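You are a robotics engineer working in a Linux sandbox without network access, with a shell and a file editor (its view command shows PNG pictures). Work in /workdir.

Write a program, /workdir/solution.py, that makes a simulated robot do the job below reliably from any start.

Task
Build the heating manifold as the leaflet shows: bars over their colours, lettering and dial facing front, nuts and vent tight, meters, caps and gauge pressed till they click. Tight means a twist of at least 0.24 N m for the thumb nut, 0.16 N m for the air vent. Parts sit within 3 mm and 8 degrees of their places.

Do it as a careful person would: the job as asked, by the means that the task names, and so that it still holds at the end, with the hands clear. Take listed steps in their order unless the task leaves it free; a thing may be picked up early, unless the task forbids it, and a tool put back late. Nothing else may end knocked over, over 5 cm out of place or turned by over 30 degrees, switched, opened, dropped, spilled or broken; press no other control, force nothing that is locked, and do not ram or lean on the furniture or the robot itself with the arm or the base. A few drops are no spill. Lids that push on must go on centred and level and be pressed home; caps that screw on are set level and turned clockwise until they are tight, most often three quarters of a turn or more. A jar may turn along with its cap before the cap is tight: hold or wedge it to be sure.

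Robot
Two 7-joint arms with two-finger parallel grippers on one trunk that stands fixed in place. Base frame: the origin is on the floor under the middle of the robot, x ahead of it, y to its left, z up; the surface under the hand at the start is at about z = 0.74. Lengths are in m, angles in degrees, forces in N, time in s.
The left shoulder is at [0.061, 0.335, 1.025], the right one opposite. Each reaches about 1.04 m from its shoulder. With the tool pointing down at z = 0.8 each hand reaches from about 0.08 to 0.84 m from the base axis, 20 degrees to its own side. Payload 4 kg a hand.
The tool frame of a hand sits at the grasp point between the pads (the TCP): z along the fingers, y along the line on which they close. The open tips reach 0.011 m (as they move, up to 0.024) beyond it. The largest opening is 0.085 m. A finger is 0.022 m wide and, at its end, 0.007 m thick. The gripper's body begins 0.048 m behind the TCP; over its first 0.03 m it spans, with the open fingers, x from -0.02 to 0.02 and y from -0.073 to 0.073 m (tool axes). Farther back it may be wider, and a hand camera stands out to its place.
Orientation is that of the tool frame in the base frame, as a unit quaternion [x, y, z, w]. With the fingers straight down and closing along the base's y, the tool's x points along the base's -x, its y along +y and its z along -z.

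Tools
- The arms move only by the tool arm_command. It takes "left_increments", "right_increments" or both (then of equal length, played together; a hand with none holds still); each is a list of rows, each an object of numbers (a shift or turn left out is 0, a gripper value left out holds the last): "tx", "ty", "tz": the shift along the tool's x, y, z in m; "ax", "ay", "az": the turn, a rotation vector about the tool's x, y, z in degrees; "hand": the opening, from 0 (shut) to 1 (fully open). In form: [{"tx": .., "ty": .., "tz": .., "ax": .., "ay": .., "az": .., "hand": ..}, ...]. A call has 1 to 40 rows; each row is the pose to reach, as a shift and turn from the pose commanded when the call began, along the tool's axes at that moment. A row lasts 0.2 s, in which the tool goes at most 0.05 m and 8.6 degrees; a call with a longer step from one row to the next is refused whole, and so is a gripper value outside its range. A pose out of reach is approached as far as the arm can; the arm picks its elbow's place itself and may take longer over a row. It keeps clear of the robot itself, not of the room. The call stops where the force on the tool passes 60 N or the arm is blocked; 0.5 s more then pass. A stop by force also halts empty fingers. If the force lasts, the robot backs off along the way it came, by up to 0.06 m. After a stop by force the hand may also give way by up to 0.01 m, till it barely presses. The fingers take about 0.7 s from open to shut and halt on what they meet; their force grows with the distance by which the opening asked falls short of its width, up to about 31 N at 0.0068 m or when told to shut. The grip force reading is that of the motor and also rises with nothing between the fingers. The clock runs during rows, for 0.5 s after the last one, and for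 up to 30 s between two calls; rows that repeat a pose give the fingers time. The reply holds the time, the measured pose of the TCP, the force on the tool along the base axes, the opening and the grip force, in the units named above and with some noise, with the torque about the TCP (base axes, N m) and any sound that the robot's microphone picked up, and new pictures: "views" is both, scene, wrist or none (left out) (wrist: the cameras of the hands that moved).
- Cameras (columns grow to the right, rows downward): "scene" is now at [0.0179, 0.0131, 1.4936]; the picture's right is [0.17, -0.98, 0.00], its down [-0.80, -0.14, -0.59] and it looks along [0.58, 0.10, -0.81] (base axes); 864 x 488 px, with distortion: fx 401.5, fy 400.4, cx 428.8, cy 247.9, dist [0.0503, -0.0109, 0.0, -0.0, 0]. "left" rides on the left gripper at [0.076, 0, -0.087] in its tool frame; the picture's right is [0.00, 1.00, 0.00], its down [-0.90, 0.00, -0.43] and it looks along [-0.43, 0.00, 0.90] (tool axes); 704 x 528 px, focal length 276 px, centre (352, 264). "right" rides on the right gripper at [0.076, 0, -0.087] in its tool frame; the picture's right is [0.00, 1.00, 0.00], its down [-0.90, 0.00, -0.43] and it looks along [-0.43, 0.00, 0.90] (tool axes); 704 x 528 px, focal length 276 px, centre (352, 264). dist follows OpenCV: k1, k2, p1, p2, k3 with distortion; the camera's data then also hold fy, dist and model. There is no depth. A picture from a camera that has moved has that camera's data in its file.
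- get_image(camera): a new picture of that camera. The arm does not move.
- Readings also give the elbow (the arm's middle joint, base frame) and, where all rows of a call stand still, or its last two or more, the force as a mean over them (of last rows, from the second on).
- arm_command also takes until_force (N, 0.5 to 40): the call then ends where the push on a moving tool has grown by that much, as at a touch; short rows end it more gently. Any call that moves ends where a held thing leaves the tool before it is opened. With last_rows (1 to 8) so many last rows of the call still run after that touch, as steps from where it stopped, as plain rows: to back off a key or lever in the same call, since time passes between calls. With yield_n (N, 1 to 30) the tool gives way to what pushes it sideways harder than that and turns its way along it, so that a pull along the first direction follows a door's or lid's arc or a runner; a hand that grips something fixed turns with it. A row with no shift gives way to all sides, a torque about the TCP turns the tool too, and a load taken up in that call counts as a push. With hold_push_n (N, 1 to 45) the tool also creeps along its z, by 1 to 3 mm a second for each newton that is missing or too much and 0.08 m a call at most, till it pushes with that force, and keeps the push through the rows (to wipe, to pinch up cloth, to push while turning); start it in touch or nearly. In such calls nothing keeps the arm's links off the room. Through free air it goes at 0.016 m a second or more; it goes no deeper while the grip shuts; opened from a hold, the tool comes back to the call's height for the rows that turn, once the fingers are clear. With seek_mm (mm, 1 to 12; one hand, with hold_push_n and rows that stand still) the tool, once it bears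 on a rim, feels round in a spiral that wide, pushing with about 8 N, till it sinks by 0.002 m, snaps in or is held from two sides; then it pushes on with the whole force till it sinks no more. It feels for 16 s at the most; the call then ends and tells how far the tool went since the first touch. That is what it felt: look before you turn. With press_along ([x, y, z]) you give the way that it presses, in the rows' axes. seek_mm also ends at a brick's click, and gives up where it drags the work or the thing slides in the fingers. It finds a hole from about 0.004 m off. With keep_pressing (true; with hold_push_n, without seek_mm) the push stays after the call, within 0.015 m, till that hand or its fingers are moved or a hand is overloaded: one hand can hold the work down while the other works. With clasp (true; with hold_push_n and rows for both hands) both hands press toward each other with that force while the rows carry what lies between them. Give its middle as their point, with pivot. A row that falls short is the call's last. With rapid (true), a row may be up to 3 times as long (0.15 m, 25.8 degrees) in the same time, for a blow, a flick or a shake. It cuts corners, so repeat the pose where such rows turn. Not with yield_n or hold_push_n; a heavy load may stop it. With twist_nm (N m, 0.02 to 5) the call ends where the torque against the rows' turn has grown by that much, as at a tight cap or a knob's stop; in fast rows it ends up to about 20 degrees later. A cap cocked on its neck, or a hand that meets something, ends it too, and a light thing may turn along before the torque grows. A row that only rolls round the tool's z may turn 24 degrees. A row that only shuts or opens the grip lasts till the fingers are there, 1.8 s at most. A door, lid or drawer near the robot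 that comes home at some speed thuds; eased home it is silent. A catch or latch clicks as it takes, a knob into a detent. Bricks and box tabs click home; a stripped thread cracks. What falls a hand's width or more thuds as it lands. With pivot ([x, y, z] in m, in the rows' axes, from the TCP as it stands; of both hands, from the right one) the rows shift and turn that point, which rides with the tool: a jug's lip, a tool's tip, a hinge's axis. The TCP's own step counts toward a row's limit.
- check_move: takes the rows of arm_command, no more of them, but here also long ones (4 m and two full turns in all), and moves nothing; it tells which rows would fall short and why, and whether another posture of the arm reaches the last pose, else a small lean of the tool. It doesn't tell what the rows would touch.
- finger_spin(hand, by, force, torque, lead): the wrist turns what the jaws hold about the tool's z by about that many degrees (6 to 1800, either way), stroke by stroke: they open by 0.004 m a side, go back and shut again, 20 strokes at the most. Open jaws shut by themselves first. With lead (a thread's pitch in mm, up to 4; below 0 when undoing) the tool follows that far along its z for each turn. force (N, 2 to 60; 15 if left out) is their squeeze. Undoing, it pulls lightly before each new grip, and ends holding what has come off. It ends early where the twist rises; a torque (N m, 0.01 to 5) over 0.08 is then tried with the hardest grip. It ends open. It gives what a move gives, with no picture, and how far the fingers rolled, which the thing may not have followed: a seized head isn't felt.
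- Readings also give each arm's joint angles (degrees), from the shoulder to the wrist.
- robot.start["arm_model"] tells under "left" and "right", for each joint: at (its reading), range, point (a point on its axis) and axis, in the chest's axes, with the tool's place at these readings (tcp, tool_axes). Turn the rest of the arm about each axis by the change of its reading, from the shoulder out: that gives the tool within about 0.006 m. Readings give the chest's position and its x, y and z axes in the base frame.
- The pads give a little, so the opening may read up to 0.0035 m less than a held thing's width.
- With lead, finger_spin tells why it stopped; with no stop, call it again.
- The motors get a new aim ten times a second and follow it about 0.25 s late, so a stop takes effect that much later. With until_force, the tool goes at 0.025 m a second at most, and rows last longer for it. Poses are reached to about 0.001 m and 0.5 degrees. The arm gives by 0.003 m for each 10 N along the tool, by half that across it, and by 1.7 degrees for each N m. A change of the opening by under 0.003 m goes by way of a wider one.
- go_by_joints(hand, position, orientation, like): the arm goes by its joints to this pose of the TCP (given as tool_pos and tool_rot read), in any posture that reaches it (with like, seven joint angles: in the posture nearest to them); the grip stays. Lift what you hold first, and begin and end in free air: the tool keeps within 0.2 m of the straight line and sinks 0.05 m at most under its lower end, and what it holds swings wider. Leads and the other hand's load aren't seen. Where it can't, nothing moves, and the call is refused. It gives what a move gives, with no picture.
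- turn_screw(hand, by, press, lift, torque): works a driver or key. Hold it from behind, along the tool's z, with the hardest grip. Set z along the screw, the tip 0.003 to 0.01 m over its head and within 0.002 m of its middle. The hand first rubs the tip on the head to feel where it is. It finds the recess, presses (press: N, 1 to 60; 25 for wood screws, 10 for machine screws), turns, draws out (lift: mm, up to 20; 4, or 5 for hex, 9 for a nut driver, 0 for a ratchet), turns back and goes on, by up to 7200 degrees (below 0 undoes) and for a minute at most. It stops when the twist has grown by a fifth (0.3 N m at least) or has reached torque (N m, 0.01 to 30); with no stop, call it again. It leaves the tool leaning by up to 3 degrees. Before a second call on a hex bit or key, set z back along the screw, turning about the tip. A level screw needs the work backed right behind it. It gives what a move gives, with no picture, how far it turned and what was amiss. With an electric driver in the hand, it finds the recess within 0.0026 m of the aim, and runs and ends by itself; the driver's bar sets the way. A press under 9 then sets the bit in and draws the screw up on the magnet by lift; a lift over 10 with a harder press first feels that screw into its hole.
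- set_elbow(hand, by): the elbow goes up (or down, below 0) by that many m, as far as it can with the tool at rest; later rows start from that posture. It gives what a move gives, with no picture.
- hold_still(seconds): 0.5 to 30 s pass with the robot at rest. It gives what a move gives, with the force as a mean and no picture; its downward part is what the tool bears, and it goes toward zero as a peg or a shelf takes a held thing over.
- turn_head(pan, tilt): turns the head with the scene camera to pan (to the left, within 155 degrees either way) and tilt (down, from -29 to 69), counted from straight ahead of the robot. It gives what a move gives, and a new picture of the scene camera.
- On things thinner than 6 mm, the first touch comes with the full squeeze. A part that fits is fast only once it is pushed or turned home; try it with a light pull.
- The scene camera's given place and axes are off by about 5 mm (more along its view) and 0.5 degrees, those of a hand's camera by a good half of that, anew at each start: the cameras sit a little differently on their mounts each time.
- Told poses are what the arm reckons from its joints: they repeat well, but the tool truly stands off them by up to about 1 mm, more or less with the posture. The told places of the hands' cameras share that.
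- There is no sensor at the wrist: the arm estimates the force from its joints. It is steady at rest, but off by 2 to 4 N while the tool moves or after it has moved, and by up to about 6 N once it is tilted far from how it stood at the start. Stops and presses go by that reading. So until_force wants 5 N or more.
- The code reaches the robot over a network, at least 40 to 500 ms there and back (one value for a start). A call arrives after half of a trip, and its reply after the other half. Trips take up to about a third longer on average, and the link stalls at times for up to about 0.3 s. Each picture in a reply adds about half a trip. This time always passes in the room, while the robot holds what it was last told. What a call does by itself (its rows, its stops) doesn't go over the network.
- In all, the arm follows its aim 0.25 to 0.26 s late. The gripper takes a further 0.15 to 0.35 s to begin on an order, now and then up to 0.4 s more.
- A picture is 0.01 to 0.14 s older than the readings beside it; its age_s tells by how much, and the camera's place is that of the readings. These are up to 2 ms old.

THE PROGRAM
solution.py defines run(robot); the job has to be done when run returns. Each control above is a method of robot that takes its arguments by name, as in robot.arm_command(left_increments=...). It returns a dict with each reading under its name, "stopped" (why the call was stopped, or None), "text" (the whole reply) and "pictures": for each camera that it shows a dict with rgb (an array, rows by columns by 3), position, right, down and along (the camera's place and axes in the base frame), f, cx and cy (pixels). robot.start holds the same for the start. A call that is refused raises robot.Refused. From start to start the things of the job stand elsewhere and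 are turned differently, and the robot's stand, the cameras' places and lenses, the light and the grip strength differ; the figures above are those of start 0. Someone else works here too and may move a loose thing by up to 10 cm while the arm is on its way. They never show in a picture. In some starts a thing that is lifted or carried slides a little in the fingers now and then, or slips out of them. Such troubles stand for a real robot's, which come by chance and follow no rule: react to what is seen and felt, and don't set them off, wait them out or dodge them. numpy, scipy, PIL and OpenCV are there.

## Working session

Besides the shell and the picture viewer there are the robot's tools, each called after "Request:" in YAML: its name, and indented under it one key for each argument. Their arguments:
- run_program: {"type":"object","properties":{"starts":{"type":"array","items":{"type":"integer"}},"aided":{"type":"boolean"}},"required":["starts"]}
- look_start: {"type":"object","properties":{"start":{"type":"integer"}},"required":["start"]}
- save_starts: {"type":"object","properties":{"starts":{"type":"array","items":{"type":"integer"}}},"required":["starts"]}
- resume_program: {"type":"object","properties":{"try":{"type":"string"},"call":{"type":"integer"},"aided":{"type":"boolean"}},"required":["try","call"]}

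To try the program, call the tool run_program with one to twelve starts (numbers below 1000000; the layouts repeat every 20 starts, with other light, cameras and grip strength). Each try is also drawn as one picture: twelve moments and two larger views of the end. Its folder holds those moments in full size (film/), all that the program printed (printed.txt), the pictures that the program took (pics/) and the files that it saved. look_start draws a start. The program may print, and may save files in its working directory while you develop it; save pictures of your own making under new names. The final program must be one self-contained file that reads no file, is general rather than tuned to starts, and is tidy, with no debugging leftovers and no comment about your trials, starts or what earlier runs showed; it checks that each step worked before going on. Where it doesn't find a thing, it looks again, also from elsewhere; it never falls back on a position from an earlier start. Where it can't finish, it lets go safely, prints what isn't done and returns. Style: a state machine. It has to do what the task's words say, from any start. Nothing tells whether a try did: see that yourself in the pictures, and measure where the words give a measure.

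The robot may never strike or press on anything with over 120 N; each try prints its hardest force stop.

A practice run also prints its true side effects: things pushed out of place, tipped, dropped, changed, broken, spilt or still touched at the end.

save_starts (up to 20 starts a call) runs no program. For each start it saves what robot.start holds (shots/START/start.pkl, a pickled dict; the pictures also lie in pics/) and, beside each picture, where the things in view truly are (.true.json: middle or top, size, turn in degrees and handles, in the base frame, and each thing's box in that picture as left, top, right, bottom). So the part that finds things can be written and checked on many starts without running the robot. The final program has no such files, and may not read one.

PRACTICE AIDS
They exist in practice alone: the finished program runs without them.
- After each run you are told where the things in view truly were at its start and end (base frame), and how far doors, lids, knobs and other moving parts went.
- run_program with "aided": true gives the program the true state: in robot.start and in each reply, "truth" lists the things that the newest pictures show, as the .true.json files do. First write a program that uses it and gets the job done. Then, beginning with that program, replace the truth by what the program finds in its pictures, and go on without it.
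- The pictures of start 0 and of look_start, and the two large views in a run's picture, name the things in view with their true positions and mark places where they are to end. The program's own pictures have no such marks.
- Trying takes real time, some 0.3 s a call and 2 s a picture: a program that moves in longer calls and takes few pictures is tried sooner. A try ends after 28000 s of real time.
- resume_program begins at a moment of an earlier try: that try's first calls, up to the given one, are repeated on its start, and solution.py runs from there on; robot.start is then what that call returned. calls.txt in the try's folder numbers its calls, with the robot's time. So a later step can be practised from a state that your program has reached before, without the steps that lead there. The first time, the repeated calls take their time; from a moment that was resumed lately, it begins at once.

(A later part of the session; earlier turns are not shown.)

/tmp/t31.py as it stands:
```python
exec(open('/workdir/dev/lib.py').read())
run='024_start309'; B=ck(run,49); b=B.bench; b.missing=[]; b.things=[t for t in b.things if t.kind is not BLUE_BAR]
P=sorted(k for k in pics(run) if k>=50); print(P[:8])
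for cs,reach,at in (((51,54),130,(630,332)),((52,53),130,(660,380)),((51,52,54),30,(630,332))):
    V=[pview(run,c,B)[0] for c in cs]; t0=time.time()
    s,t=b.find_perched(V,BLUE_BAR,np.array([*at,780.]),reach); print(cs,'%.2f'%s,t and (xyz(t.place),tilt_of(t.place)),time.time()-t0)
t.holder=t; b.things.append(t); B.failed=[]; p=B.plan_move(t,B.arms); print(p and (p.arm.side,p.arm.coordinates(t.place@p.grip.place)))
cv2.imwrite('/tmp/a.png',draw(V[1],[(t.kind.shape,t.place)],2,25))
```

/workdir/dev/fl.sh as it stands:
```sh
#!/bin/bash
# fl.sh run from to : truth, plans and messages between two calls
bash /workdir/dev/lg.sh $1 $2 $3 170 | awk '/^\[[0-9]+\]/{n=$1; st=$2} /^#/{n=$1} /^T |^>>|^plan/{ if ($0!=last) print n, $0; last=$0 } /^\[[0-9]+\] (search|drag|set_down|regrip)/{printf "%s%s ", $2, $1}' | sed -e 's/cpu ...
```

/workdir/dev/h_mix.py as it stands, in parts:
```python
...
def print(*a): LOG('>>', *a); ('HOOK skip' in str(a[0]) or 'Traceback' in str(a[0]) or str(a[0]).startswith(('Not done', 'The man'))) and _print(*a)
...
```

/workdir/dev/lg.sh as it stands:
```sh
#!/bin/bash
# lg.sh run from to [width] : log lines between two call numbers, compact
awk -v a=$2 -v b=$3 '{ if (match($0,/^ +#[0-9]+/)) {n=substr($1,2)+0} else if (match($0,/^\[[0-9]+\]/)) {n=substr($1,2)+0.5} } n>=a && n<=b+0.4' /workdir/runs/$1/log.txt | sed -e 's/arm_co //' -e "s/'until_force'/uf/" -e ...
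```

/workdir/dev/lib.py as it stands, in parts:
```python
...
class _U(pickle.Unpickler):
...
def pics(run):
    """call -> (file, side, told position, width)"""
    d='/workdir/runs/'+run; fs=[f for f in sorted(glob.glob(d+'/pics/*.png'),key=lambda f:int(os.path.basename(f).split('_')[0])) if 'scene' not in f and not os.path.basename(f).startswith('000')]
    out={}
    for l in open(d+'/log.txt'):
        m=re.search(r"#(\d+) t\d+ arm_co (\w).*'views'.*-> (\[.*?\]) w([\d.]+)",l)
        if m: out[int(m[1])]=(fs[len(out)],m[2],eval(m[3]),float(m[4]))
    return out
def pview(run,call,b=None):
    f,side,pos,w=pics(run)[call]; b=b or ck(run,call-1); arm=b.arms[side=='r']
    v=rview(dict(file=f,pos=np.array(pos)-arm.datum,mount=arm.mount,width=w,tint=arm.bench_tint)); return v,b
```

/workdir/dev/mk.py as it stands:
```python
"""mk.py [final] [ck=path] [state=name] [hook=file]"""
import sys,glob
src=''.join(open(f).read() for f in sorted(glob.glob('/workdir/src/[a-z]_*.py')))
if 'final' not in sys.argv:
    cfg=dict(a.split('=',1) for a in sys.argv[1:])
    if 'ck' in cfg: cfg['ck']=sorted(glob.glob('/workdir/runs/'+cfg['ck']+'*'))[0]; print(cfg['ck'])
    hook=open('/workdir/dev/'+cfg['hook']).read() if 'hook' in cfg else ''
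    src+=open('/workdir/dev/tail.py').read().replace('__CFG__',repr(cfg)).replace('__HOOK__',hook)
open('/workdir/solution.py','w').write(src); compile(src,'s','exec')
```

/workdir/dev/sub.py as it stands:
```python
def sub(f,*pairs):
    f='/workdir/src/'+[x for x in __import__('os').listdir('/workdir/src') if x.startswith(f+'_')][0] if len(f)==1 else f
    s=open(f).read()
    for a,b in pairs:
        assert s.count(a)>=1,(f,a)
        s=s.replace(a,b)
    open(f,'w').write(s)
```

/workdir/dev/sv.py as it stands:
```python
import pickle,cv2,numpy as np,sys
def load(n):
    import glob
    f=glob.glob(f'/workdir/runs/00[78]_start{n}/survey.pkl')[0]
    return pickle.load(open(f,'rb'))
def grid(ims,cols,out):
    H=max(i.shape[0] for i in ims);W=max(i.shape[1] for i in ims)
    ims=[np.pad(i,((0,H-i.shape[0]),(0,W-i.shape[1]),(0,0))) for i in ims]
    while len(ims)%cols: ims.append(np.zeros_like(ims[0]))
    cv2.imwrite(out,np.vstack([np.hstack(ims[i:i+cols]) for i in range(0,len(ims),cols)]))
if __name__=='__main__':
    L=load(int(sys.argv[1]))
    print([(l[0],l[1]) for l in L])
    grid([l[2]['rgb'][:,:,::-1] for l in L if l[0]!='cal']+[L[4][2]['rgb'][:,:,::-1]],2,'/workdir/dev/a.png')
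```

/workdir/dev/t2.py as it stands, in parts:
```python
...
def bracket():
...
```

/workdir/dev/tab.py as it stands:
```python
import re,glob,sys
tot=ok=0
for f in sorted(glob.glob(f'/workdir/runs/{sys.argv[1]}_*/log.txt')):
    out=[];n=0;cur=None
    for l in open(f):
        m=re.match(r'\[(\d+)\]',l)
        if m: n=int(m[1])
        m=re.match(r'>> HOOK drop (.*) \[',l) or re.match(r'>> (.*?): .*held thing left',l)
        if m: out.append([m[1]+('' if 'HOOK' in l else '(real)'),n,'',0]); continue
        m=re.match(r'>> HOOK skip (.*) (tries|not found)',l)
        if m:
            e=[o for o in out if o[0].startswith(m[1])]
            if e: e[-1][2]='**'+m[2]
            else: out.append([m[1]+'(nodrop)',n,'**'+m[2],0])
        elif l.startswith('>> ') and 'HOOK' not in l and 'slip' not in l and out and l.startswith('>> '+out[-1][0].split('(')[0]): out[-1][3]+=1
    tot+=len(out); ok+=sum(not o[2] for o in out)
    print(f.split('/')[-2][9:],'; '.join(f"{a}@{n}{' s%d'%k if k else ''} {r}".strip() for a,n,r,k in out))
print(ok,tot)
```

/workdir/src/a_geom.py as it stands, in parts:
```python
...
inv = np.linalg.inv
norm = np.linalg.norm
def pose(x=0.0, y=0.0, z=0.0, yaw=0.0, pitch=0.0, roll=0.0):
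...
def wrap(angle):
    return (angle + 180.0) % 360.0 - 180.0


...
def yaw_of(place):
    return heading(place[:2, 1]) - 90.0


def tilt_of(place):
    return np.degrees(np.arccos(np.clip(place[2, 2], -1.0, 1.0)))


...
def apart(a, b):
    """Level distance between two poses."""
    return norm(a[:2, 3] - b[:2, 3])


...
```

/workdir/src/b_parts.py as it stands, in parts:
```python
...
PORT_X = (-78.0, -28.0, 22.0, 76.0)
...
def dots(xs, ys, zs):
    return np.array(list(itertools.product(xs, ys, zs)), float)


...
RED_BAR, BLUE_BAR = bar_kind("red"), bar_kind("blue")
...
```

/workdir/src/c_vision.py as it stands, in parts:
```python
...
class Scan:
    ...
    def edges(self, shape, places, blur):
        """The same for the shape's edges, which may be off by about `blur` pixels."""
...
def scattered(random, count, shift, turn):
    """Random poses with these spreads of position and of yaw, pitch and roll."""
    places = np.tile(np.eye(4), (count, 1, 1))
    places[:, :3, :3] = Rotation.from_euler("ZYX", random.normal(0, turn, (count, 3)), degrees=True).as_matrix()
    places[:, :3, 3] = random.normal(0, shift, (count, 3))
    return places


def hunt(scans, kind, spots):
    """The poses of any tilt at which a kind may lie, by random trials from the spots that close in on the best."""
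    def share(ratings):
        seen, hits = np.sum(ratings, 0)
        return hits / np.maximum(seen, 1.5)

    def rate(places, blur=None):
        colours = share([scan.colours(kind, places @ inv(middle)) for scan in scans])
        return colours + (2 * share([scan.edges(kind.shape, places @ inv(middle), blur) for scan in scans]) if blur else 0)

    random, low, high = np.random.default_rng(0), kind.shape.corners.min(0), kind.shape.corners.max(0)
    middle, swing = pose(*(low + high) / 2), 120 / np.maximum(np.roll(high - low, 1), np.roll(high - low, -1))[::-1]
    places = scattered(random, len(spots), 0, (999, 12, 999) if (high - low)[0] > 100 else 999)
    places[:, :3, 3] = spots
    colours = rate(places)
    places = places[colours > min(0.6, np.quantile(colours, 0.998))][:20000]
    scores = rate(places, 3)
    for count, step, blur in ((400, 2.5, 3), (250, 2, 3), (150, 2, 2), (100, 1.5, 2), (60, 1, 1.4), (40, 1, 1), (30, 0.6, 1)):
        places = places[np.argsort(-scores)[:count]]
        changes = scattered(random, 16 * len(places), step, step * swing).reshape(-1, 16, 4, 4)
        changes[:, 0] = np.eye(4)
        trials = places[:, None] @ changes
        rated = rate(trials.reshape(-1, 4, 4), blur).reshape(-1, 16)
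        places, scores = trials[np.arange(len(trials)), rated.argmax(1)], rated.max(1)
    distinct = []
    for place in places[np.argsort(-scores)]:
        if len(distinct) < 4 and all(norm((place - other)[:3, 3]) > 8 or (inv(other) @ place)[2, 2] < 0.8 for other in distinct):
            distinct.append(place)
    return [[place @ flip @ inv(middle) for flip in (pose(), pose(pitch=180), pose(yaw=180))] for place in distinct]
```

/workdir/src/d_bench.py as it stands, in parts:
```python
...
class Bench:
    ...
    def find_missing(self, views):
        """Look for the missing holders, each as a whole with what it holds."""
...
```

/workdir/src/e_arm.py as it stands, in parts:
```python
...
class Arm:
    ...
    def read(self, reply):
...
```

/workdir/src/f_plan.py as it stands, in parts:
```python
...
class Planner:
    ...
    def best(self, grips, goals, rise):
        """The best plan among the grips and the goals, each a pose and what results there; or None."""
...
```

```bash
cd /workdir && cat > /tmp/e5.py <<'EOF'
import sys; sys.path.insert(0,'/workdir/dev')
from sub import sub
sub('b',('''             ("brass", dots((-148, -141, 141, 148), (-9, 9), [20]))]''','''             ("brass", np.r_[dots((-145, 145), (-9, 9), [20]), dots(PORT_X[:3], (-11, 11), [41])])]'''))
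EOF
python3 /tmp/e5.py; python3 /tmp/t31.py; cat > dev/t32.py <<'EOF'
"""find_missing on the overviews of past runs"""
exec(open('/workdir/dev/lib.py').read())
for d in sorted(glob.glob('/workdir/runs/02[34]_*')):
    run=os.path.basename(d); P=sorted(pics(run)); f=sorted(glob.glob(d+'/ck/*approach*'))[0]; B=_U(open(f,'rb')).load(); old=B.bench
    try: V=[pview(run,P[i],B)[0] for i in (1,7)]
    except Exception as e: print(run,e); continue
    b=Bench(); b.leaflet=old.leaflet; b.bracket.place=old.bracket.place; b.find_missing(V)
    print(run[9:],len(b.missing),[ (round(apart(t.place,o.place),1),round(wrap(yaw_of(t.place)-yaw_of(o.place)))) for k in (RED_BAR,BLUE_BAR) for t in b.things if t.kind is k for o in old.things if o.kind is k],end='; ',flush=True)
EOF
python3 dev/t32.py | sed 's/np.float64//g'
```

```text
[50, 51, 52, 53, 54, 55, 56, 57]
(51, 54) 0.00 None 2.2555320262908936
(52, 53) 0.32 (array([ 634.93,  321.16,  760.23, -137.92]), np.float64(21.04611791981111)) 2.41171932220459
(51, 52, 54) 0.64 (array([ 631.2 ,  330.17,  761.95, -136.93]), np.float64(8.526307929283618)) 1.8351020812988281
('left', array([626.57, 330.41, 792.87, 223.71,  -5.88,   6.19]))
200 0 [((0.0), 0), ((0.0), 0)]; 202 0 [((0.0), 0), ((0.0), 0)]; 203 0 [((0.0), 0), ((0.0), 0)]; 206 0 [((0.0), 0), ((0.0), 0)]; 207 0 [((0.0), 0), ((0.0), 0)]; 208 0 [((0.0), 0), ((0.0), 0)]; 209 0 [((0.0), 0), ((0.0), 0)]; 211 0 [((0.1), 0), ((0.0), 0)]; 212 0 [((0.0), 0), ((0.0), 0)]; 214 0 [((0.0), 0), ((0.0), 0)]; 215 0 [((0.0), 0), ((0.0), 0)]; 219 0 [((0.0), 0), ((0.0), 0)]; 300 0 [((0.0), 0), ((0.0), 0)]; 301 0 [((0.0), 0), ((0.0), 0)]; 302 0 [((0.0), 0), ((0.0), 0)]; 303 0 [((0.6), 0), ((0.6), 0)]; 304 0 [((0.0), 0), ((0.0), 0)]; 305 0 [((0.0), 0), ((0.0), 0)]; 306 0 [((0.8), 0), ((0.7), 0)]; 307 0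 [((0.0), 0), ((0.0), 0)]; 308 0 [((0.0), 0), ((0.0), 0)]; 309 0 [((0.1), 0), ((0.0), 0)]; 310 0 [((0.0), 0), ((0.0), 0)]; 313 0 [((0.0), 0), ((0.0), 0)]; 
```

```bash
cd /workdir && cat > /tmp/e6.py <<'EOF'
s=open('/workdir/src/c_vision.py').read()
i=s.index('def hunt(')
s=s[:i]+'''def hunt(scans, kind, spots):
    """The poses of any tilt at which a kind may lie, by random trials from the spots that close in on the best."""
    def share(ratings):
        seen, hits = np.sum(ratings, 0)
        return hits / np.maximum(seen, 1.5)

    def rate(places, blur=0):
        places = places @ inv(middle)
        colours = share([scan.colours(kind, places) for scan in scans])
        return colours + (2 * share([scan.edges(kind.shape, places, blur) for scan in scans]) if blur else 0)

    random, low, high = np.random.default_rng(0), kind.shape.corners.min(0), kind.shape.corners.max(0)
    middle, size = pose(*(low + high) / 2), high - low
    long, swing = size[0] > 100, 120 / np.maximum(np.roll(size, 1), np.roll(size, -1))[::-1]
    places = scattered(random, len(spots), 0, (999, 12, 999) if long else 999)
    places[:, :3, 3] = spots
    scores = rate(places)
    rounds = [(400, 2.5, 3), (250, 2, 3), (150, 2, 2), (100, 1.5, 2), (60, 1, 1.4), (40, 1, 1), (30, 0.6, 1)]
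    if long:
        rounds = [(2000, 12, 0), (1500, 9, 0), (1000, 6, 0), (700, 4, 3)] + rounds
    else:
        places = places[scores > min(0.6, np.quantile(scores, 0.998))][:20000]
        scores = rate(places, 3)
    for count, step, blur in rounds:
        places = places[np.argsort(-scores)[:count]]
        changes = scattered(random, 16 * len(places), step, step * swing).reshape(-1, 16, 4, 4)
        changes[:, 0] = np.eye(4)
        trials = places[:, None] @ changes
        rated = rate(trials.reshape(-1, 4, 4), blur).reshape(-1, 16)
        places, scores = trials[np.arange(len(trials)), rated.argmax(1)], rated.max(1)
    distinct = []
    for place in places[np.argsort(-scores)]:
        if len(distinct) < 4 and not any(norm((place - other)[:3, 3]) < 8 and tilt_of(inv(other) @ place) < 37
                                         for other in distinct):
            distinct.append(place)
    return [[place @ flip @ inv(middle) for flip in (pose(), pose(pitch=180), pose(yaw=180))] for place in distinct]

'''
open('/workdir/src/c_vision.py','w').write(s)
EOF
python3 /tmp/e6.py; python3 /tmp/t31.py; python3 dev/t28.py 0 90 44
```

```text
[50, 51, 52, 53, 54, 55, 56, 57]
(51, 54) 0.00 None 3.6820943355560303
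(52, 53) 0.70 (array([ 631.53,  330.4 ,  762.52, -136.88]), np.float64(8.817447637386778)) 3.8008997440338135
(51, 52, 54) 0.66 (array([ 631.74,  330.92,  762.88, -136.93]), np.float64(8.91942303364998)) 4.689605712890625
('left', array([626.89, 331.13, 793.76, 223.77,  -6.18,   6.44]))
44 306 624 strap N: s0.44 (' on its side', [551, 22, 763], 7, 'd218')
```

```bash
cd /workdir && python3 - <<'EOF'
import sys; sys.path.insert(0,'/workdir/dev')
from sub import sub
sub('c',("    long, swing = size[0] > 100, 120 /","    swing = 120 /"),("(999, 12, 999) if long else 999","(999, 12, 999) if size[0] > 100 else 999"),("    if long:\n","    if size[0] > 200:\n"))
EOF
python3 dev/t28.py 0 90 44,24,29; python3 dev/mk.py hook=h_mix.py p=gauge:0.8,vent:0.5,bar:0.3 rest=0.27 seed=1
```

```text
24 304 192 insert - s0.54 ('', [512, -69, 762], 21, 'T3 t86')
29 304 723 collar - s0.70 ('', [526, -146, 840], 33, 'T2 t28')
44 306 624 strap N: s0.83 ('', [363, 135, 746], 20, 'd4')
```

Request:
run_program:
  starts: [303,306,12,114,116,118,119,215,217,301,305,309]
  aided: true

```text
start 303: the program ran to its end; ended at 2159 s after 783 calls; force stops 0; side effects: none; picture: runs/026_start303/film.png
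truly, at the start (base frame, m): manifold bracket middle [0.408, 0.132, 0.789], turned -165.0 degrees; red manifold bar middle [0.729, 0.401, 0.78], turned -87.0 degrees; blue manifold bar middle [0.658, 0.397, 0.78], turned -87.0 degrees; clamp strap middle [0.65, 0.027, 0.748], turned 42.0 degrees; clamp strap middle [0.438, 0.393, 0.748], turned -42.0 degrees; red lock collar middle [0.421, -0.117, 0.752], turned 107.0 degrees; valve insert middle [0.498, -0.084, 0.755], turned 162.0 degrees; red lock collar middle [0.657, -0.513, 0.752], turned 167.0 degrees; valve insert middle [0.621, -0.091, 0.755], turned 92.0 degrees; red lock collar middle [0.388, -0.434, 0.752], turned -59.0 degrees; valve insert middle [0.566, -0.434, 0.755], turned -85.0 degrees; thumb nut middle [0.581, 0.332, 0.749], turned -94.0 degrees; thumb nut middle [0.464, 0.291, 0.749], turned -79.0 degrees; flow meter middle [0.722, -0.233, 0.775], turned -85.0 degrees; blue valve cap middle [0.564, -0.247, 0.759], turned -97.0 degrees; flow meter middle [0.727, -0.292, 0.775], turned -85.0 degrees
truly, at the end (base frame, m): manifold bracket middle [0.409, 0.132, 0.789], turned -165.0 degrees; red manifold bar middle [0.398, 0.176, 0.794], turned -165.0 degrees; blue manifold bar middle [0.421, 0.089, 0.794], turned -165.0 degrees; clamp strap middle [0.53, 0.165, 0.814], turned 15.0 degrees; clamp strap middle [0.288, 0.101, 0.814], turned -165.0 degrees; red lock collar middle [0.462, 0.148, 0.764], turned 133.0 degrees; red lock collar middle [0.657, -0.513, 0.752], turned 167.0 degrees; red lock collar middle [0.388, -0.434, 0.752], turned -59.0 degrees; thumb nut middle [0.288, 0.1, 0.838], turned -139.0 degrees; thumb nut middle [0.529, 0.164, 0.838], turned -91.0 degrees; flow meter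 middle [0.473, 0.196, 0.844], turned -44.0 degrees; blue valve cap middle [0.448, 0.096, 0.831], turned -66.0 degrees; flow meter middle [0.425, 0.183, 0.844], turned -45.0 degrees; blue valve cap middle [0.496, 0.109, 0.831], turned -90.0 degrees; flow meter middle [0.377, 0.17, 0.844], turned 15.0 degrees; blue valve cap middle [0.4, 0.084, 0.831], turned -19.0 degrees
HOOK skip collar 1 tries
HOOK skip collar 2 tries
HOOK skip collar 3 tries
The manifold is built.

start 306: the program ran to its end; ended at 952 s after 437 calls; force stops 0; side effects: none; picture: runs/026_start306/film.png
truly, at the start (base frame, m): manifold bracket middle [0.577, 0.062, 0.789], turned -92.0 degrees; red manifold bar middle [0.748, 0.447, 0.78], turned -80.0 degrees; blue manifold bar middle [0.677, 0.435, 0.78], turned -80.0 degrees; clamp strap middle [0.367, 0.219, 0.748], turned -107.0 degrees; clamp strap middle [0.498, 0.311, 0.748], turned -33.0 degrees; red lock collar middle [0.445, 0.101, 0.752], turned 98.0 degrees; valve insert middle [0.717, -0.471, 0.755], turned -37.0 degrees; red lock collar middle [0.435, -0.008, 0.752], turned 13.0 degrees; valve insert middle [0.722, -0.012, 0.755], turned -62.0 degrees; red lock collar middle [0.325, -0.123, 0.752], turned -119.0 degrees; valve insert middle [0.343, -0.007, 0.755], turned -4.0 degrees; thumb nut middle [0.391, 0.366, 0.749], turned -129.0 degrees; thumb nut middle [0.572, 0.411, 0.749], turned -116.0 degrees; flow meter middle [0.747, -0.204, 0.775], turned -94.0 degrees; blue valve cap middle [0.522, -0.153, 0.759], turned -58.0 degrees; flow meter middle [0.743, -0.264, 0.775], turned -94.0 degrees
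truly, at the end (base frame, m): manifold bracket middle [0.577, 0.062, 0.789], turned -92.0 degrees; red manifold bar middle [0.532, 0.064, 0.794], turned -92.0 degrees; blue manifold bar middle [0.622, 0.059, 0.794], turned -92.0 degrees; clamp strap middle [0.572, -0.063, 0.814], turned -93.0 degrees; clamp strap middle [0.582, 0.187, 0.814], turned -93.0 degrees; red lock collar middle [0.536, 0.141, 0.824], turned 96.0 degrees; red lock collar middle [0.534, 0.092, 0.824], turned -5.0 degrees; red lock collar middle [0.532, 0.041, 0.824], turned -106.0 degrees; thumb nut middle [0.572, -0.063, 0.838], turned -132.0 degrees; thumb nut middle [0.582, 0.187, 0.838], turned -150.0 degrees; flow meter middle [0.535, 0.142, 0.844], turned -31.0 degrees; blue valve cap middle [0.623, 0.087, 0.831], turned -17.0 degrees; flow meter middle [0.533, 0.092, 0.844], turned -32.0 degrees; blue valve cap middle [0.625, 0.137, 0.831], turned -69.0 degrees; flow meter middle [0.532, 0.042, 0.844], turned -93.0 degrees; blue valve cap middle [0.621, 0.037, 0.831], turned -17.0 degrees
The manifold is built.

start 12: the program ran to its end; ended at 329 s after 96 calls; force stops 0; side effects: none; picture: runs/026_start12/film.png
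truly, at the start (base frame, m): manifold bracket middle [0.586, -0.035, 0.789], turned 96.0 degrees; red manifold bar middle [0.798, 0.319, 0.78], turned -90.0 degrees; blue manifold bar middle [0.726, 0.319, 0.78], turned -90.0 degrees; clamp strap middle [0.536, 0.161, 0.748], turned 82.0 degrees; clamp strap middle [0.493, 0.268, 0.748], turned 107.0 degrees; red lock collar middle [0.742, -0.543, 0.752], turned 0.0 degrees; valve insert middle [0.454, -0.419, 0.755], turned 8.0 degrees; red lock collar middle [0.515, -0.478, 0.752], turned -126.0 degrees; valve insert middle [0.838, -0.339, 0.755], turned 11.0 degrees; red lock collar middle [0.807, -0.503, 0.752], turned 109.0 degrees; valve insert middle [0.428, -0.288, 0.755], turned 73.0 degrees; thumb nut middle [0.556, 0.378, 0.749], turned -125.0 degrees; thumb nut middle [0.661, 0.271, 0.749], turned 55.0 degrees; flow meter middle [0.758, -0.247, 0.775], turned -88.0 degrees; blue valve cap middle [0.557, -0.289, 0.759], turned 9.0 degrees; flow meter middle [0.76, -0.307, 0.775], turned -88.0 degrees
truly, at the end (base frame, m): manifold bracket middle [0.586, -0.035, 0.789], turned 96.0 degrees; red manifold bar middle [0.63, -0.031, 0.794], turned 96.0 degrees; blue manifold bar middle [0.669, 0.26, 0.777], turned -123.0 degrees; clamp strap middle [0.536, 0.161, 0.748], turned 82.0 degrees; clamp strap middle [0.493, 0.268, 0.748], turned 107.0 degrees; red lock collar middle [0.742, -0.543, 0.752], turned 0.0 degrees; valve insert middle [0.454, -0.419, 0.755], turned 8.0 degrees; red lock collar middle [0.515, -0.478, 0.752], turned -126.0 degrees; valve insert middle [0.838, -0.339, 0.755], turned 11.0 degrees; red lock collar middle [0.807, -0.503, 0.752], turned 109.0 degrees; valve insert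 middle [0.428, -0.288, 0.755], turned 73.0 degrees; thumb nut middle [0.556, 0.378, 0.749], turned -125.0 degrees; thumb nut middle [0.662, 0.272, 0.749], turned 51.0 degrees; flow meter middle [0.758, -0.247, 0.775], turned -88.0 degrees; blue valve cap middle [0.557, -0.289, 0.759], turned 9.0 degrees; flow meter middle [0.76, -0.307, 0.775], turned -88.0 degrees
HOOK skip blue bar not found

start 114: the program ran to its end; ended at 1354 s after 536 calls; force stops 0; side effects: none; picture: runs/026_start114/film.png
truly, at the start (base frame, m): manifold bracket middle [0.596, 0.045, 0.789], turned 157.0 degrees; red manifold bar middle [0.732, 0.395, 0.78], turned -88.0 degrees; blue manifold bar middle [0.66, 0.393, 0.78], turned -88.0 degrees; clamp strap middle [0.491, 0.279, 0.748], turned -11.0 degrees; clamp strap middle [0.323, 0.407, 0.748], turned -177.0 degrees; red lock collar middle [0.523, -0.408, 0.752], turned 93.0 degrees; valve insert middle [0.395, -0.329, 0.755], turned -155.0 degrees; red lock collar middle [0.673, -0.444, 0.752], turned -108.0 degrees; valve insert middle [0.814, -0.291, 0.755], turned -74.0 degrees; red lock collar middle [0.685, -0.508, 0.752], turned -130.0 degrees; valve insert middle [0.549, -0.288, 0.755], turned -51.0 degrees; thumb nut middle [0.51, 0.435, 0.749], turned -122.0 degrees; thumb nut middle [0.576, 0.49, 0.749], turned -113.0 degrees; flow meter middle [0.732, -0.175, 0.775], turned -90.0 degrees; blue valve cap middle [0.5, -0.181, 0.759], turned 36.0 degrees; flow meter middle [0.732, -0.235, 0.775], turned -90.0 degrees
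truly, at the end (base frame, m): manifold bracket middle [0.596, 0.045, 0.789], turned 157.0 degrees; red manifold bar middle [0.612, 0.087, 0.794], turned 157.0 degrees; blue manifold bar middle [0.579, 0.004, 0.794], turned 157.0 degrees; clamp strap middle [0.711, -0.002, 0.82], turned 157.0 degrees; clamp strap middle [0.481, 0.093, 0.814], turned -23.0 degrees; red lock collar middle [0.685, 0.057, 0.824], turned 115.0 degrees; red lock collar middle [0.639, 0.076, 0.824], turned -102.0 degrees; red lock collar middle [0.592, 0.095, 0.824], turned 175.0 degrees; thumb nut middle [0.711, -0.003, 0.838], turned 171.0 degrees; thumb nut middle [0.48, 0.093, 0.838], turned -150.0 degrees; flow meter middle [0.684, 0.057, 0.844], turned -82.0 degrees; blue valve cap middle [0.559, 0.012, 0.831], turned -53.0 degrees; flow meter middle [0.638, 0.076, 0.844], turned -82.0 degrees; blue valve cap middle [0.651, -0.026, 0.831], turned 138.0 degrees; flow meter middle [0.592, 0.095, 0.844], turned -143.0 degrees; blue valve cap middle [0.605, -0.007, 0.831], turned -106.0 degrees
HOOK skip gauge not found
The manifold is built.

start 116: the program ran to its end; ended at 2024 s after 877 calls; force stops 0; side effects: none; picture: runs/026_start116/film.png
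truly, at the start (base frame, m): manifold bracket middle [0.646, -0.007, 0.789], turned -89.0 degrees; red manifold bar middle [0.788, 0.379, 0.78], turned -91.0 degrees; blue manifold bar middle [0.716, 0.38, 0.78], turned -91.0 degrees; clamp strap middle [0.447, 0.149, 0.748], turned 97.0 degrees; clamp strap middle [0.378, 0.297, 0.748], turned 143.0 degrees; red lock collar middle [0.4, -0.236, 0.752], turned -13.0 degrees; valve insert middle [0.661, -0.46, 0.755], turned 63.0 degrees; red lock collar middle [0.46, -0.314, 0.752], turned -41.0 degrees; valve insert middle [0.801, -0.113, 0.755], turned 175.0 degrees; red lock collar middle [0.455, -0.085, 0.752], turned 115.0 degrees; valve insert middle [0.604, -0.447, 0.755], turned -99.0 degrees; thumb nut middle [0.573, 0.398, 0.749], turned 85.0 degrees; thumb nut middle [0.63, 0.319, 0.749], turned -119.0 degrees; flow meter middle [0.792, -0.224, 0.775], turned -92.0 degrees; blue valve cap middle [0.608, -0.212, 0.759], turned -99.0 degrees; flow meter middle [0.79, -0.284, 0.775], turned -92.0 degrees
truly, at the end (base frame, m): manifold bracket middle [0.646, -0.007, 0.789], turned -89.0 degrees; red manifold bar middle [0.602, -0.007, 0.794], turned -89.0 degrees; blue manifold bar middle [0.692, -0.005, 0.794], turned -89.0 degrees; clamp strap middle [0.61, 0.11, 0.814], turned 129.0 degrees; clamp strap middle [0.378, 0.297, 0.748], turned 143.0 degrees; red lock collar middle [0.602, 0.02, 0.824], turned -83.0 degrees; red lock collar middle [0.603, -0.03, 0.824], turned 20.0 degrees; red lock collar middle [0.601, 0.07, 0.831], turned 57.0 degrees; thumb nut middle [0.649, -0.132, 0.838], turned -105.0 degrees; thumb nut middle [0.644, 0.118, 0.838], turned -132.0 degrees; flow meter middle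 [0.6, 0.071, 0.844], turned 31.0 degrees; blue valve cap middle [0.69, 0.073, 0.831], turned -97.0 degrees; flow meter middle [0.601, 0.021, 0.844], turned -31.0 degrees; blue valve cap middle [0.691, 0.023, 0.831], turned -53.0 degrees; flow meter middle [0.602, -0.029, 0.844], turned 30.0 degrees; blue valve cap middle [0.692, -0.027, 0.831], turned -31.0 degrees
HOOK skip strap 1 tries
HOOK skip strap 2 tries
The manifold is built.

start 118: the program ran to its end; ended at 1903 s after 766 calls; force stops 0; side effects: none; picture: runs/026_start118/film.png
truly, at the start (base frame, m): manifold bracket middle [0.518, 0.076, 0.789], turned -168.0 degrees; red manifold bar middle [0.73, 0.418, 0.78], turned -89.0 degrees; blue manifold bar middle [0.658, 0.417, 0.78], turned -89.0 degrees; clamp strap middle [0.521, 0.321, 0.748], turned -173.0 degrees; clamp strap middle [0.589, 0.277, 0.748], turned -3.0 degrees; red lock collar middle [0.589, -0.107, 0.752], turned -179.0 degrees; valve insert middle [0.642, -0.437, 0.755], turned -40.0 degrees; red lock collar middle [0.437, -0.34, 0.752], turned 123.0 degrees; valve insert middle [0.638, -0.092, 0.755], turned 53.0 degrees; red lock collar middle [0.334, -0.161, 0.752], turned 5.0 degrees; valve insert middle [0.81, -0.23, 0.755], turned -91.0 degrees; thumb nut middle [0.404, 0.341, 0.749], turned -100.0 degrees; thumb nut middle [0.581, 0.502, 0.749], turned -70.0 degrees; flow meter middle [0.72, -0.174, 0.775], turned -92.0 degrees; blue valve cap middle [0.526, -0.17, 0.759], turned -116.0 degrees; flow meter middle [0.718, -0.234, 0.775], turned -92.0 degrees
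truly, at the end (base frame, m): 
HOOK skip strap 1 tries
HOOK skip strap 2 tries
HOOK skip thumb nut 1 not found
The manifold is built.

start 119: the program ran to its end; ended at 1455 s after 628 calls; force stops 0; side effects: mf meter on the floor; picture: runs/026_start119/film.png
truly, at the start (base frame, m): manifold bracket middle [0.496, -0.115, 0.789], turned -23.0 degrees; red manifold bar middle [0.735, 0.218, 0.78], turned -87.0 degrees; blue manifold bar middle [0.663, 0.214, 0.78], turned -87.0 degrees; clamp strap middle [0.407, 0.173, 0.748], turned -175.0 degrees; clamp strap middle [0.54, 0.129, 0.748], turned 11.0 degrees; red lock collar middle [0.337, -0.423, 0.752], turned 175.0 degrees; valve insert middle [0.702, -0.125, 0.755], turned 83.0 degrees; red lock collar middle [0.578, -0.643, 0.752], turned -3.0 degrees; valve insert middle [0.837, -0.357, 0.755], turned 148.0 degrees; red lock collar middle [0.451, -0.404, 0.752], turned -114.0 degrees; valve insert middle [0.831, -0.407, 0.755], turned -112.0 degrees; thumb nut middle [0.523, 0.253, 0.749], turned -114.0 degrees; thumb nut middle [0.588, 0.346, 0.749], turned -88.0 degrees; flow meter middle [0.731, -0.338, 0.775], turned -92.0 degrees; blue valve cap middle [0.528, -0.306, 0.759], turned -89.0 degrees; flow meter middle [0.728, -0.398, 0.775], turned -92.0 degrees
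truly, at the end (base frame, m): manifold bracket middle [0.494, -0.116, 0.789], turned -22.0 degrees; red manifold bar middle [0.479, -0.158, 0.794], turned -22.0 degrees; blue manifold bar middle [0.511, -0.074, 0.794], turned -22.0 degrees; clamp strap middle [0.379, -0.07, 0.814], turned 158.0 degrees; clamp strap middle [0.611, -0.162, 0.814], turned -21.0 degrees; red lock collar middle [0.452, -0.148, 0.824], turned -174.0 degrees; red lock collar middle [0.5, -0.166, 0.824], turned 35.0 degrees; red lock collar middle [0.407, -0.129, 0.824], turned -91.0 degrees; thumb nut middle [0.378, -0.069, 0.838], turned -51.0 degrees; thumb nut middle [0.61, -0.163, 0.838], turned -125.0 degrees; blue valve cap middle [0.438, -0.045, 0.831], turned -81.0 degrees; flow meter middle [0.453, -0.147, 0.844], turned -145.0 degrees; blue valve cap middle [0.485, -0.064, 0.831], turned -94.0 degrees; flow meter middle [0.5, -0.166, 0.844], turned -139.0 degrees; blue valve cap middle [0.531, -0.083, 0.831], turned -79.0 degrees; pressure gauge middle [0.55, -0.186, 0.849], turned -22.0 degrees
HOOK skip meter 1 not found
The manifold is built.

start 215: the program ran to its end; ended at 215 s after 74 calls; force stops 0; side effects: none; picture: runs/026_start215/film.png
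truly, at the start (base frame, m): manifold bracket middle [0.557, 0.049, 0.789], turned -89.0 degrees; red manifold bar middle [0.758, 0.444, 0.78], turned -79.0 degrees; blue manifold bar middle [0.687, 0.43, 0.78], turned -79.0 degrees; clamp strap middle [0.4, 0.054, 0.748], turned 36.0 degrees; clamp strap middle [0.526, 0.539, 0.748], turned -119.0 degrees; red lock collar middle [0.352, -0.222, 0.752], turned -62.0 degrees; valve insert middle [0.822, -0.373, 0.755], turned 29.0 degrees; red lock collar middle [0.441, -0.342, 0.752], turned 154.0 degrees; valve insert middle [0.519, -0.138, 0.755], turned 157.0 degrees; red lock collar middle [0.825, -0.27, 0.752], turned 179.0 degrees; valve insert middle [0.679, -0.074, 0.755], turned -132.0 degrees; thumb nut middle [0.521, 0.368, 0.749], turned -68.0 degrees; thumb nut middle [0.573, 0.445, 0.749], turned -56.0 degrees; flow meter middle [0.732, -0.175, 0.775], turned -90.0 degrees; blue valve cap middle [0.519, -0.194, 0.759], turned -73.0 degrees; flow meter middle [0.732, -0.235, 0.775], turned -90.0 degrees
truly, at the end (base frame, m): manifold bracket middle [0.557, 0.049, 0.789], turned -89.0 degrees; red manifold bar middle [0.751, 0.444, 0.785], turned -79.0 degrees; blue manifold bar middle [0.687, 0.43, 0.78], turned -79.0 degrees; clamp strap middle [0.4, 0.054, 0.748], turned 36.0 degrees; clamp strap middle [0.35, -0.091, 0.748], turned -150.0 degrees; red lock collar middle [0.352, -0.222, 0.752], turned -62.0 degrees; valve insert middle [0.822, -0.373, 0.755], turned 29.0 degrees; red lock collar middle [0.441, -0.342, 0.752], turned 154.0 degrees; valve insert middle [0.519, -0.138, 0.755], turned 157.0 degrees; red lock collar middle [0.825, -0.27, 0.752], turned 179.0 degrees; valve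 insert middle [0.679, -0.074, 0.755], turned -132.0 degrees; thumb nut middle [0.521, 0.368, 0.749], turned -68.0 degrees; thumb nut middle [0.467, 0.212, 0.756], turned 99.0 degrees; flow meter middle [0.732, -0.175, 0.775], turned -90.0 degrees; blue valve cap middle [0.519, -0.194, 0.759], turned -73.0 degrees; flow meter middle [0.732, -0.235, 0.775], turned -90.0 degrees
HOOK skip red bar tries

start 217: the program ran to its end; ended at 287 s after 87 calls; force stops 0; side effects: none; picture: runs/026_start217/film.png
truly, at the start (base frame, m): manifold bracket middle [0.58, 0.068, 0.789], turned -90.0 degrees; red manifold bar middle [0.735, 0.406, 0.78], turned -86.0 degrees; blue manifold bar middle [0.663, 0.401, 0.78], turned -86.0 degrees; clamp strap middle [0.471, 0.292, 0.748], turned 0.0 degrees; clamp strap middle [0.375, 0.355, 0.748], turned -89.0 degrees; red lock collar middle [0.38, 0.023, 0.752], turned 29.0 degrees; valve insert middle [0.614, -0.416, 0.755], turned 164.0 degrees; red lock collar middle [0.763, -0.434, 0.752], turned 81.0 degrees; valve insert middle [0.631, -0.28, 0.755], turned 44.0 degrees; red lock collar middle [0.589, -0.138, 0.752], turned -112.0 degrees; valve insert middle [0.835, -0.23, 0.755], turned 120.0 degrees; thumb nut middle [0.559, 0.342, 0.749], turned 73.0 degrees; thumb nut middle [0.488, 0.451, 0.749], turned 103.0 degrees; flow meter middle [0.735, -0.178, 0.775], turned -91.0 degrees; blue valve cap middle [0.517, -0.202, 0.759], turned -115.0 degrees; flow meter middle [0.734, -0.238, 0.775], turned -91.0 degrees
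truly, at the end (base frame, m): manifold bracket middle [0.58, 0.068, 0.789], turned -90.0 degrees; red manifold bar middle [0.535, 0.068, 0.794], turned -90.0 degrees; blue manifold bar middle [0.663, 0.4, 0.78], turned -86.0 degrees; clamp strap middle [0.471, 0.292, 0.748], turned 0.0 degrees; clamp strap middle [0.375, 0.355, 0.748], turned -89.0 degrees; red lock collar middle [0.38, 0.023, 0.752], turned 29.0 degrees; valve insert middle [0.614, -0.416, 0.755], turned 164.0 degrees; red lock collar middle [0.763, -0.434, 0.752], turned 81.0 degrees; valve insert middle [0.631, -0.28, 0.755], turned 44.0 degrees; red lock collar middle [0.589, -0.138, 0.752], turned -112.0 degrees; valve insert middle [0.835, -0.23, 0.755], turned 120.0 degrees; thumb nut middle [0.559, 0.342, 0.749], turned 73.0 degrees; thumb nut middle [0.488, 0.451, 0.749], turned 103.0 degrees; flow meter middle [0.735, -0.178, 0.775], turned -91.0 degrees; blue valve cap middle [0.517, -0.202, 0.759], turned -115.0 degrees; flow meter middle [0.734, -0.238, 0.775], turned -91.0 degrees
HOOK skip blue bar not found

start 301: the program ran to its end; ended at 254 s after 65 calls; force stops 0; side effects: none; picture: runs/026_start301/film.png
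truly, at the start (base frame, m): manifold bracket middle [0.591, 0.057, 0.789], turned -24.0 degrees; red manifold bar middle [0.781, 0.37, 0.78], turned -88.0 degrees; blue manifold bar middle [0.709, 0.368, 0.78], turned -88.0 degrees; clamp strap middle [0.403, 0.309, 0.748], turned 70.0 degrees; clamp strap middle [0.426, 0.468, 0.748], turned 157.0 degrees; red lock collar middle [0.778, -0.419, 0.752], turned -118.0 degrees; valve insert middle [0.427, -0.342, 0.755], turned 29.0 degrees; red lock collar middle [0.564, -0.418, 0.752], turned -127.0 degrees; valve insert middle [0.884, -0.25, 0.755], turned -89.0 degrees; red lock collar middle [0.386, -0.224, 0.752], turned 114.0 degrees; valve insert middle [0.53, -0.119, 0.755], turned 7.0 degrees; thumb nut middle [0.556, 0.373, 0.749], turned -59.0 degrees; thumb nut middle [0.624, 0.341, 0.749], turned -22.0 degrees; flow meter middle [0.776, -0.133, 0.775], turned -92.0 degrees; blue valve cap middle [0.593, -0.142, 0.759], turned -92.0 degrees; flow meter middle [0.774, -0.193, 0.775], turned -92.0 degrees
truly, at the end (base frame, m): manifold bracket middle [0.591, 0.057, 0.789], turned -24.0 degrees; red manifold bar middle [0.647, 0.209, 0.772], turned -59.0 degrees; blue manifold bar middle [0.709, 0.368, 0.78], turned -89.0 degrees; clamp strap middle [0.403, 0.309, 0.748], turned 70.0 degrees; clamp strap middle [0.426, 0.468, 0.748], turned 157.0 degrees; red lock collar middle [0.778, -0.419, 0.752], turned -118.0 degrees; valve insert middle [0.427, -0.342, 0.755], turned 29.0 degrees; red lock collar middle [0.564, -0.418, 0.752], turned -127.0 degrees; valve insert middle [0.884, -0.25, 0.755], turned -89.0 degrees; red lock collar middle [0.386, -0.224, 0.752], turned 114.0 degrees; valve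 insert middle [0.53, -0.119, 0.755], turned 7.0 degrees; thumb nut middle [0.556, 0.373, 0.749], turned -59.0 degrees; thumb nut middle [0.624, 0.341, 0.749], turned -22.0 degrees; flow meter middle [0.776, -0.133, 0.775], turned -92.0 degrees; blue valve cap middle [0.593, -0.142, 0.759], turned -92.0 degrees; flow meter middle [0.774, -0.193, 0.775], turned -92.0 degrees
HOOK skip red bar not found

start 305: the program ran to its end; ended at 1238 s after 550 calls; force stops 0; side effects: none; picture: runs/026_start305/film.png
truly, at the start (base frame, m): manifold bracket middle [0.572, 0.041, 0.789], turned -88.0 degrees; red manifold bar middle [0.733, 0.396, 0.78], turned -94.0 degrees; blue manifold bar middle [0.661, 0.4, 0.78], turned -94.0 degrees; clamp strap middle [0.404, 0.081, 0.748], turned -136.0 degrees; clamp strap middle [0.49, 0.283, 0.748], turned -4.0 degrees; red lock collar middle [0.554, -0.425, 0.752], turned 115.0 degrees; valve insert middle [0.492, -0.278, 0.755], turned 47.0 degrees; red lock collar middle [0.737, 0.024, 0.752], turned -145.0 degrees; valve insert middle [0.806, -0.271, 0.755], turned -172.0 degrees; red lock collar middle [0.674, -0.481, 0.752], turned 35.0 degrees; valve insert middle [0.714, 0.138, 0.755], turned -103.0 degrees; thumb nut middle [0.472, 0.396, 0.749], turned -120.0 degrees; thumb nut middle [0.538, 0.489, 0.749], turned -69.0 degrees; flow meter middle [0.731, -0.175, 0.775], turned -90.0 degrees; blue valve cap middle [0.511, -0.201, 0.759], turned 54.0 degrees; flow meter middle [0.732, -0.235, 0.775], turned -90.0 degrees
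truly, at the end (base frame, m): manifold bracket middle [0.572, 0.041, 0.789], turned -88.0 degrees; red manifold bar middle [0.527, 0.04, 0.794], turned -88.0 degrees; blue manifold bar middle [0.618, 0.043, 0.794], turned -88.0 degrees; clamp strap middle [0.577, -0.084, 0.814], turned -88.0 degrees; clamp strap middle [0.568, 0.166, 0.814], turned 92.0 degrees; red lock collar middle [0.526, 0.068, 0.824], turned -167.0 degrees; red lock collar middle [0.524, 0.118, 0.824], turned -173.0 degrees; red lock collar middle [0.527, 0.018, 0.824], turned 169.0 degrees; thumb nut middle [0.568, 0.165, 0.838], turned -136.0 degrees; thumb nut middle [0.577, -0.084, 0.838], turned -124.0 degrees; flow meter middle [0.524, 0.118, 0.844], turned -89.0 degrees; blue valve cap middle [0.615, 0.121, 0.831], turned 41.0 degrees; flow meter middle [0.526, 0.068, 0.844], turned -27.0 degrees; blue valve cap middle [0.617, 0.071, 0.831], turned -74.0 degrees; flow meter middle [0.528, 0.018, 0.844], turned -89.0 degrees; blue valve cap middle [0.618, 0.021, 0.831], turned -33.0 degrees
The manifold is built.

start 309: the program ran to its end; ended at 353 s after 89 calls; force stops 0; side effects: none; picture: runs/026_start309/film.png
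truly, at the start (base frame, m): manifold bracket middle [0.549, 0.049, 0.789], turned 67.0 degrees; red manifold bar middle [0.746, 0.395, 0.78], turned -90.0 degrees; blue manifold bar middle [0.674, 0.395, 0.78], turned -90.0 degrees; clamp strap middle [0.513, 0.555, 0.748], turned -165.0 degrees; clamp strap middle [0.551, 0.315, 0.748], turned -24.0 degrees; red lock collar middle [0.371, -0.285, 0.752], turned 170.0 degrees; valve insert middle [0.715, 0.07, 0.755], turned 141.0 degrees; red lock collar middle [0.83, -0.231, 0.752], turned -81.0 degrees; valve insert middle [0.734, -0.081, 0.755], turned -19.0 degrees; red lock collar middle [0.469, -0.393, 0.752], turned -8.0 degrees; valve insert middle [0.83, -0.282, 0.755], turned 29.0 degrees; thumb nut middle [0.433, 0.456, 0.749], turned -77.0 degrees; thumb nut middle [0.455, 0.352, 0.749], turned -103.0 degrees; flow meter middle [0.733, -0.201, 0.775], turned -96.0 degrees; blue valve cap middle [0.505, -0.172, 0.759], turned -57.0 degrees; flow meter middle [0.726, -0.261, 0.775], turned -96.0 degrees
truly, at the end (base frame, m): manifold bracket middle [0.549, 0.049, 0.789], turned 67.0 degrees; red manifold bar middle [0.59, 0.031, 0.794], turned 67.0 degrees; blue manifold bar middle [0.643, 0.364, 0.773], turned -106.0 degrees; clamp strap middle [0.513, 0.555, 0.748], turned -165.0 degrees; clamp strap middle [0.551, 0.315, 0.748], turned -24.0 degrees; red lock collar middle [0.371, -0.285, 0.752], turned 170.0 degrees; valve insert middle [0.715, 0.07, 0.755], turned 141.0 degrees; red lock collar middle [0.83, -0.231, 0.752], turned -81.0 degrees; valve insert middle [0.734, -0.081, 0.755], turned -19.0 degrees; red lock collar middle [0.469, -0.393, 0.752], turned -8.0 degrees; valve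 insert middle [0.83, -0.282, 0.755], turned 29.0 degrees; thumb nut middle [0.433, 0.456, 0.749], turned -77.0 degrees; thumb nut middle [0.455, 0.352, 0.749], turned -103.0 degrees; flow meter middle [0.733, -0.201, 0.775], turned -96.0 degrees; blue valve cap middle [0.505, -0.172, 0.759], turned -57.0 degrees; flow meter middle [0.726, -0.261, 0.775], turned -96.0 degrees
HOOK skip blue bar not found
```

```bash
cd /workdir; python3 dev/tab.py 026; for s in 12 215 217 301 309; do echo "== $s"; bash dev/fl.sh 026_start$s 25 100 130 | grep -v "T clamp\|T thumb\|T valve\|T red lock\|T flow\|T blue valve" | head -22; done
```

```text
114 strap 1@82 s2; strap 2@117; cap 2@228; cap 3@271; air vent@316; collar 2@402; collar 3@448; gauge@496 **not found
116 red bar(real)@28; strap 1@71 **tries; strap 2(nodrop)@286 **tries; thumb nut 2@314 s2; insert 2@395; insert 3@434 s2; air vent(real)@544; meter 1@611; meter 3@689; collar 2@776 s1; gauge@830
118 strap 1@57 s4 **tries; strap 2(nodrop)@280 **tries; thumb nut 1@294 **not found; insert 2@386; insert 3@415; cap 1@474; collar 2@646; collar 3@674; gauge@703 s1
119 red bar(real)@34; thumb nut 1@111 s1; insert 2@225 s3; insert 3@309; meter 1@395 **not found; meter 2@426; meter 3@468; gauge@565
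12 blue bar@59 **not found
215 red bar@28; red bar(real)@60 s2 **tries
217 blue bar@58 **not found
301 red bar@30 **not found
303 strap 1@60; strap 2@87 s2; insert 2@154; insert 3@217; air vent@285; collar 1@376 **tries; collar 2(nodrop)@590 **tries; collar 3(nodrop)@700 **tries; gauge@717
305 thumb nut 1@83; thumb nut 2(real)@108; cap 2@189; air vent@275; collar 3@407; gauge@462 s1
306 insert 1@111; cap 1@197; air vent@286 s1
309 blue bar@47 **not found
45 60
== 12
search[26] search[28] search[29] search[30] search[32] search[33] search[34] search[36] [37] plan left red bar [798,319,768,-89,0]
#39 plan left red bar [798,319,768,-90,0] 270 lean 0  
#42 T red bar [797,319,781,-90,3]
#43 T red bar [798,320,802,-90,3]
[44] T red bar [637,5,864,114,1]
#45 T red bar [629,-30,838,96,1]
[46] T red bar [630,-30,820,96,1]
#47 T red bar [630,-30,794,96,1]
[52] plan left blue bar [726,319,768,-90,0] 270 lean 0  
#54 plan left blue bar [725,319,768,-89,0] 270 lean 0  
#58 T blue bar [725,319,801,-90,0]
[59] T blue bar [669,260,777,-123,1]
#61 >> HOOK drop blue bar [668,240,878]
#61 >> blue bar: slip
search[64] #66 >> hunt 130 blue bar s0.68  [669,259,777] 1
#71 >> hunt 30 blue bar s0.39  [668,259,782] 179
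search[71] #74 >> hunt 130 blue bar s0.00
search[74] search[77] #79 >> hunt 130 blue bar s0.42  [674,267,783] 177
#82 >> hunt 30 blue bar s0.00
search[82] #85 >> hunt 130 blue bar s0.00
search[85] #89 >> hunt 130 blue bar s0.14  [536,7,771] 82
search[89] #92 >> hunt 130 blue bar s0.25  [672,264,798] 156
== 215
#27 T red bar [759,444,801,-79,0]
[28] T red bar [751,444,785,-79,20]
#30 >> HOOK drop red bar [681,444,875]
#30 >> red bar: slip
search[33] #35 >> hunt 130 red bar s0.41  [752,443,776] 19
search[35] #37 >> hunt 130 red bar s0.70  [750,443,783] 19
#40 >> hunt 30 red bar s0.70  [751,444,784] 19
[40] plan left strap [527,538,740,151,0] 151 lean 0 RELAY strap[350,-90,740,120,0] 
#42 plan left strap [526,539,740,151,0] 151 lean -0 RELAY strap[350,-90,740,120,0] 
[54] plan left thumb nut [573,445,740,-0,0] 195 lean 0 RELAY thumb nut[350,20,740,-60,0] 
#55 plan left thumb nut [572,444,740,0,0] 195 lean 0 RELAY thumb nut[350,20,740,-60,0] 
#61 >> red bar: stopped in row 12 : the held thing left the tool
search[64] #66 >> hunt 130 thumb nut s0.53  on its side [462,211,753] 2
[69] >> red bar: no red bar can be taken hold of
#74 >> HOOK skip red bar tries
== 217
search[27] search[29] search[30] search[31] search[32] search[33] search[34] [37] plan left red bar [734,406,768,-85,0] 94 lean 0 
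#40 plan left red bar [735,406,768,-85,0] 94 lean 0  
#44 T red bar [735,407,801,-86,0]
[45] T red bar [535,68,838,-90,0]
[46] T red bar [536,68,818,-90,0]
#47 T red bar [535,68,794,-90,0]
[52] plan left blue bar [663,401,768,-85,0] 94 lean 0  
#53 plan left blue bar [662,400,768,-85,0] 94 lean 0  
#57 T blue bar [663,401,801,-86,0]
#60 >> HOOK drop blue bar [649,342,847]
#60 >> blue bar: slip
search[63] #66 >> hunt 130 blue bar s0.36  [663,399,773] 175
search[66] #68 >> hunt 130 blue bar s0.72  [663,400,779] 1
#71 >> hunt 30 blue bar s0.36  [670,400,781] 14
search[71] #74 >> hunt 130 blue bar s0.00
search[74] search[77] search[79] #81 >> hunt 130 blue bar s0.10  [624,24,781] 87
search[81] #83 >> hunt 130 blue bar s0.19  [641,101,782] 89
search[83] #85 >> hunt 130 blue bar s0.17  [622,101,777] 74
search[85] #87 >> hunt 130 blue bar s0.37  [665,400,792] 176
[87] >> HOOK skip blue bar not found
== 301
#25 plan left red bar [781,369,768,-88,0] 92 lean 0  
#29 T red bar [782,370,801,-88,1]
[30] T red bar [647,209,772,-59,0]
#32 >> HOOK drop red bar [619,141,884]
#32 >> red bar: slip
search[35] #37 >> hunt 130 red bar s0.68  [647,212,768] 2
#40 >> hunt 30 red bar s0.37  [647,209,774] 179
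search[40] #43 >> hunt 130 red bar s0.64  [618,258,770] 1
#47 >> hunt 30 red bar s0.26  [619,256,774] 180
search[47] #50 >> hunt 130 red bar s0.00
search[50] search[53] search[56] search[58] search[60] #62 >> hunt 130 red bar s0.08  [517,36,757] 87
search[62] #65 >> hunt 130 red bar s0.00
[65] >> HOOK skip red bar not found
== 309
#25 plan left red bar [746,395,768,-90,0] 270 lean 0  
#29 T red bar [746,395,801,-90,0]
#31 T red bar [606,115,883,113,0]
#32 T red bar [590,32,838,67,0]
[33] T red bar [591,32,819,67,0]
#34 T red bar [590,31,794,67,0]
[40] plan left blue bar [674,394,768,-90,0] 270 lean 0  
#42 plan left blue bar [673,395,768,-90,0] 270 lean 0  
#46 T blue bar [674,395,802,-90,0]
#48 T blue bar [643,364,773,-106,89]
#50 >> HOOK drop blue bar [648,366,824]
#50 >> blue bar: slip
search[53] #55 >> hunt 130 blue bar s0.63  [643,365,773] 81
#59 >> hunt 30 blue bar s0.40  [644,364,772] 89
search[59] #62 >> hunt 130 blue bar s0.43  [646,377,771] 80
#66 >> hunt 30 blue bar s0.00
search[66] #69 >> hunt 130 blue bar s0.00
search[69] search[72] search[74] search[77] #79 >> hunt 130 blue bar s0.43  [650,355,768] 114
#82 >> hunt 30 blue bar s0.00
search[82] #86 >> hunt 130 blue bar s0.17  [527,98,786] 78
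search[86] #89 >> hunt 130 blue bar s0.14  [512,150,787] 108
[89] >> HOOK skip blue bar not found
```

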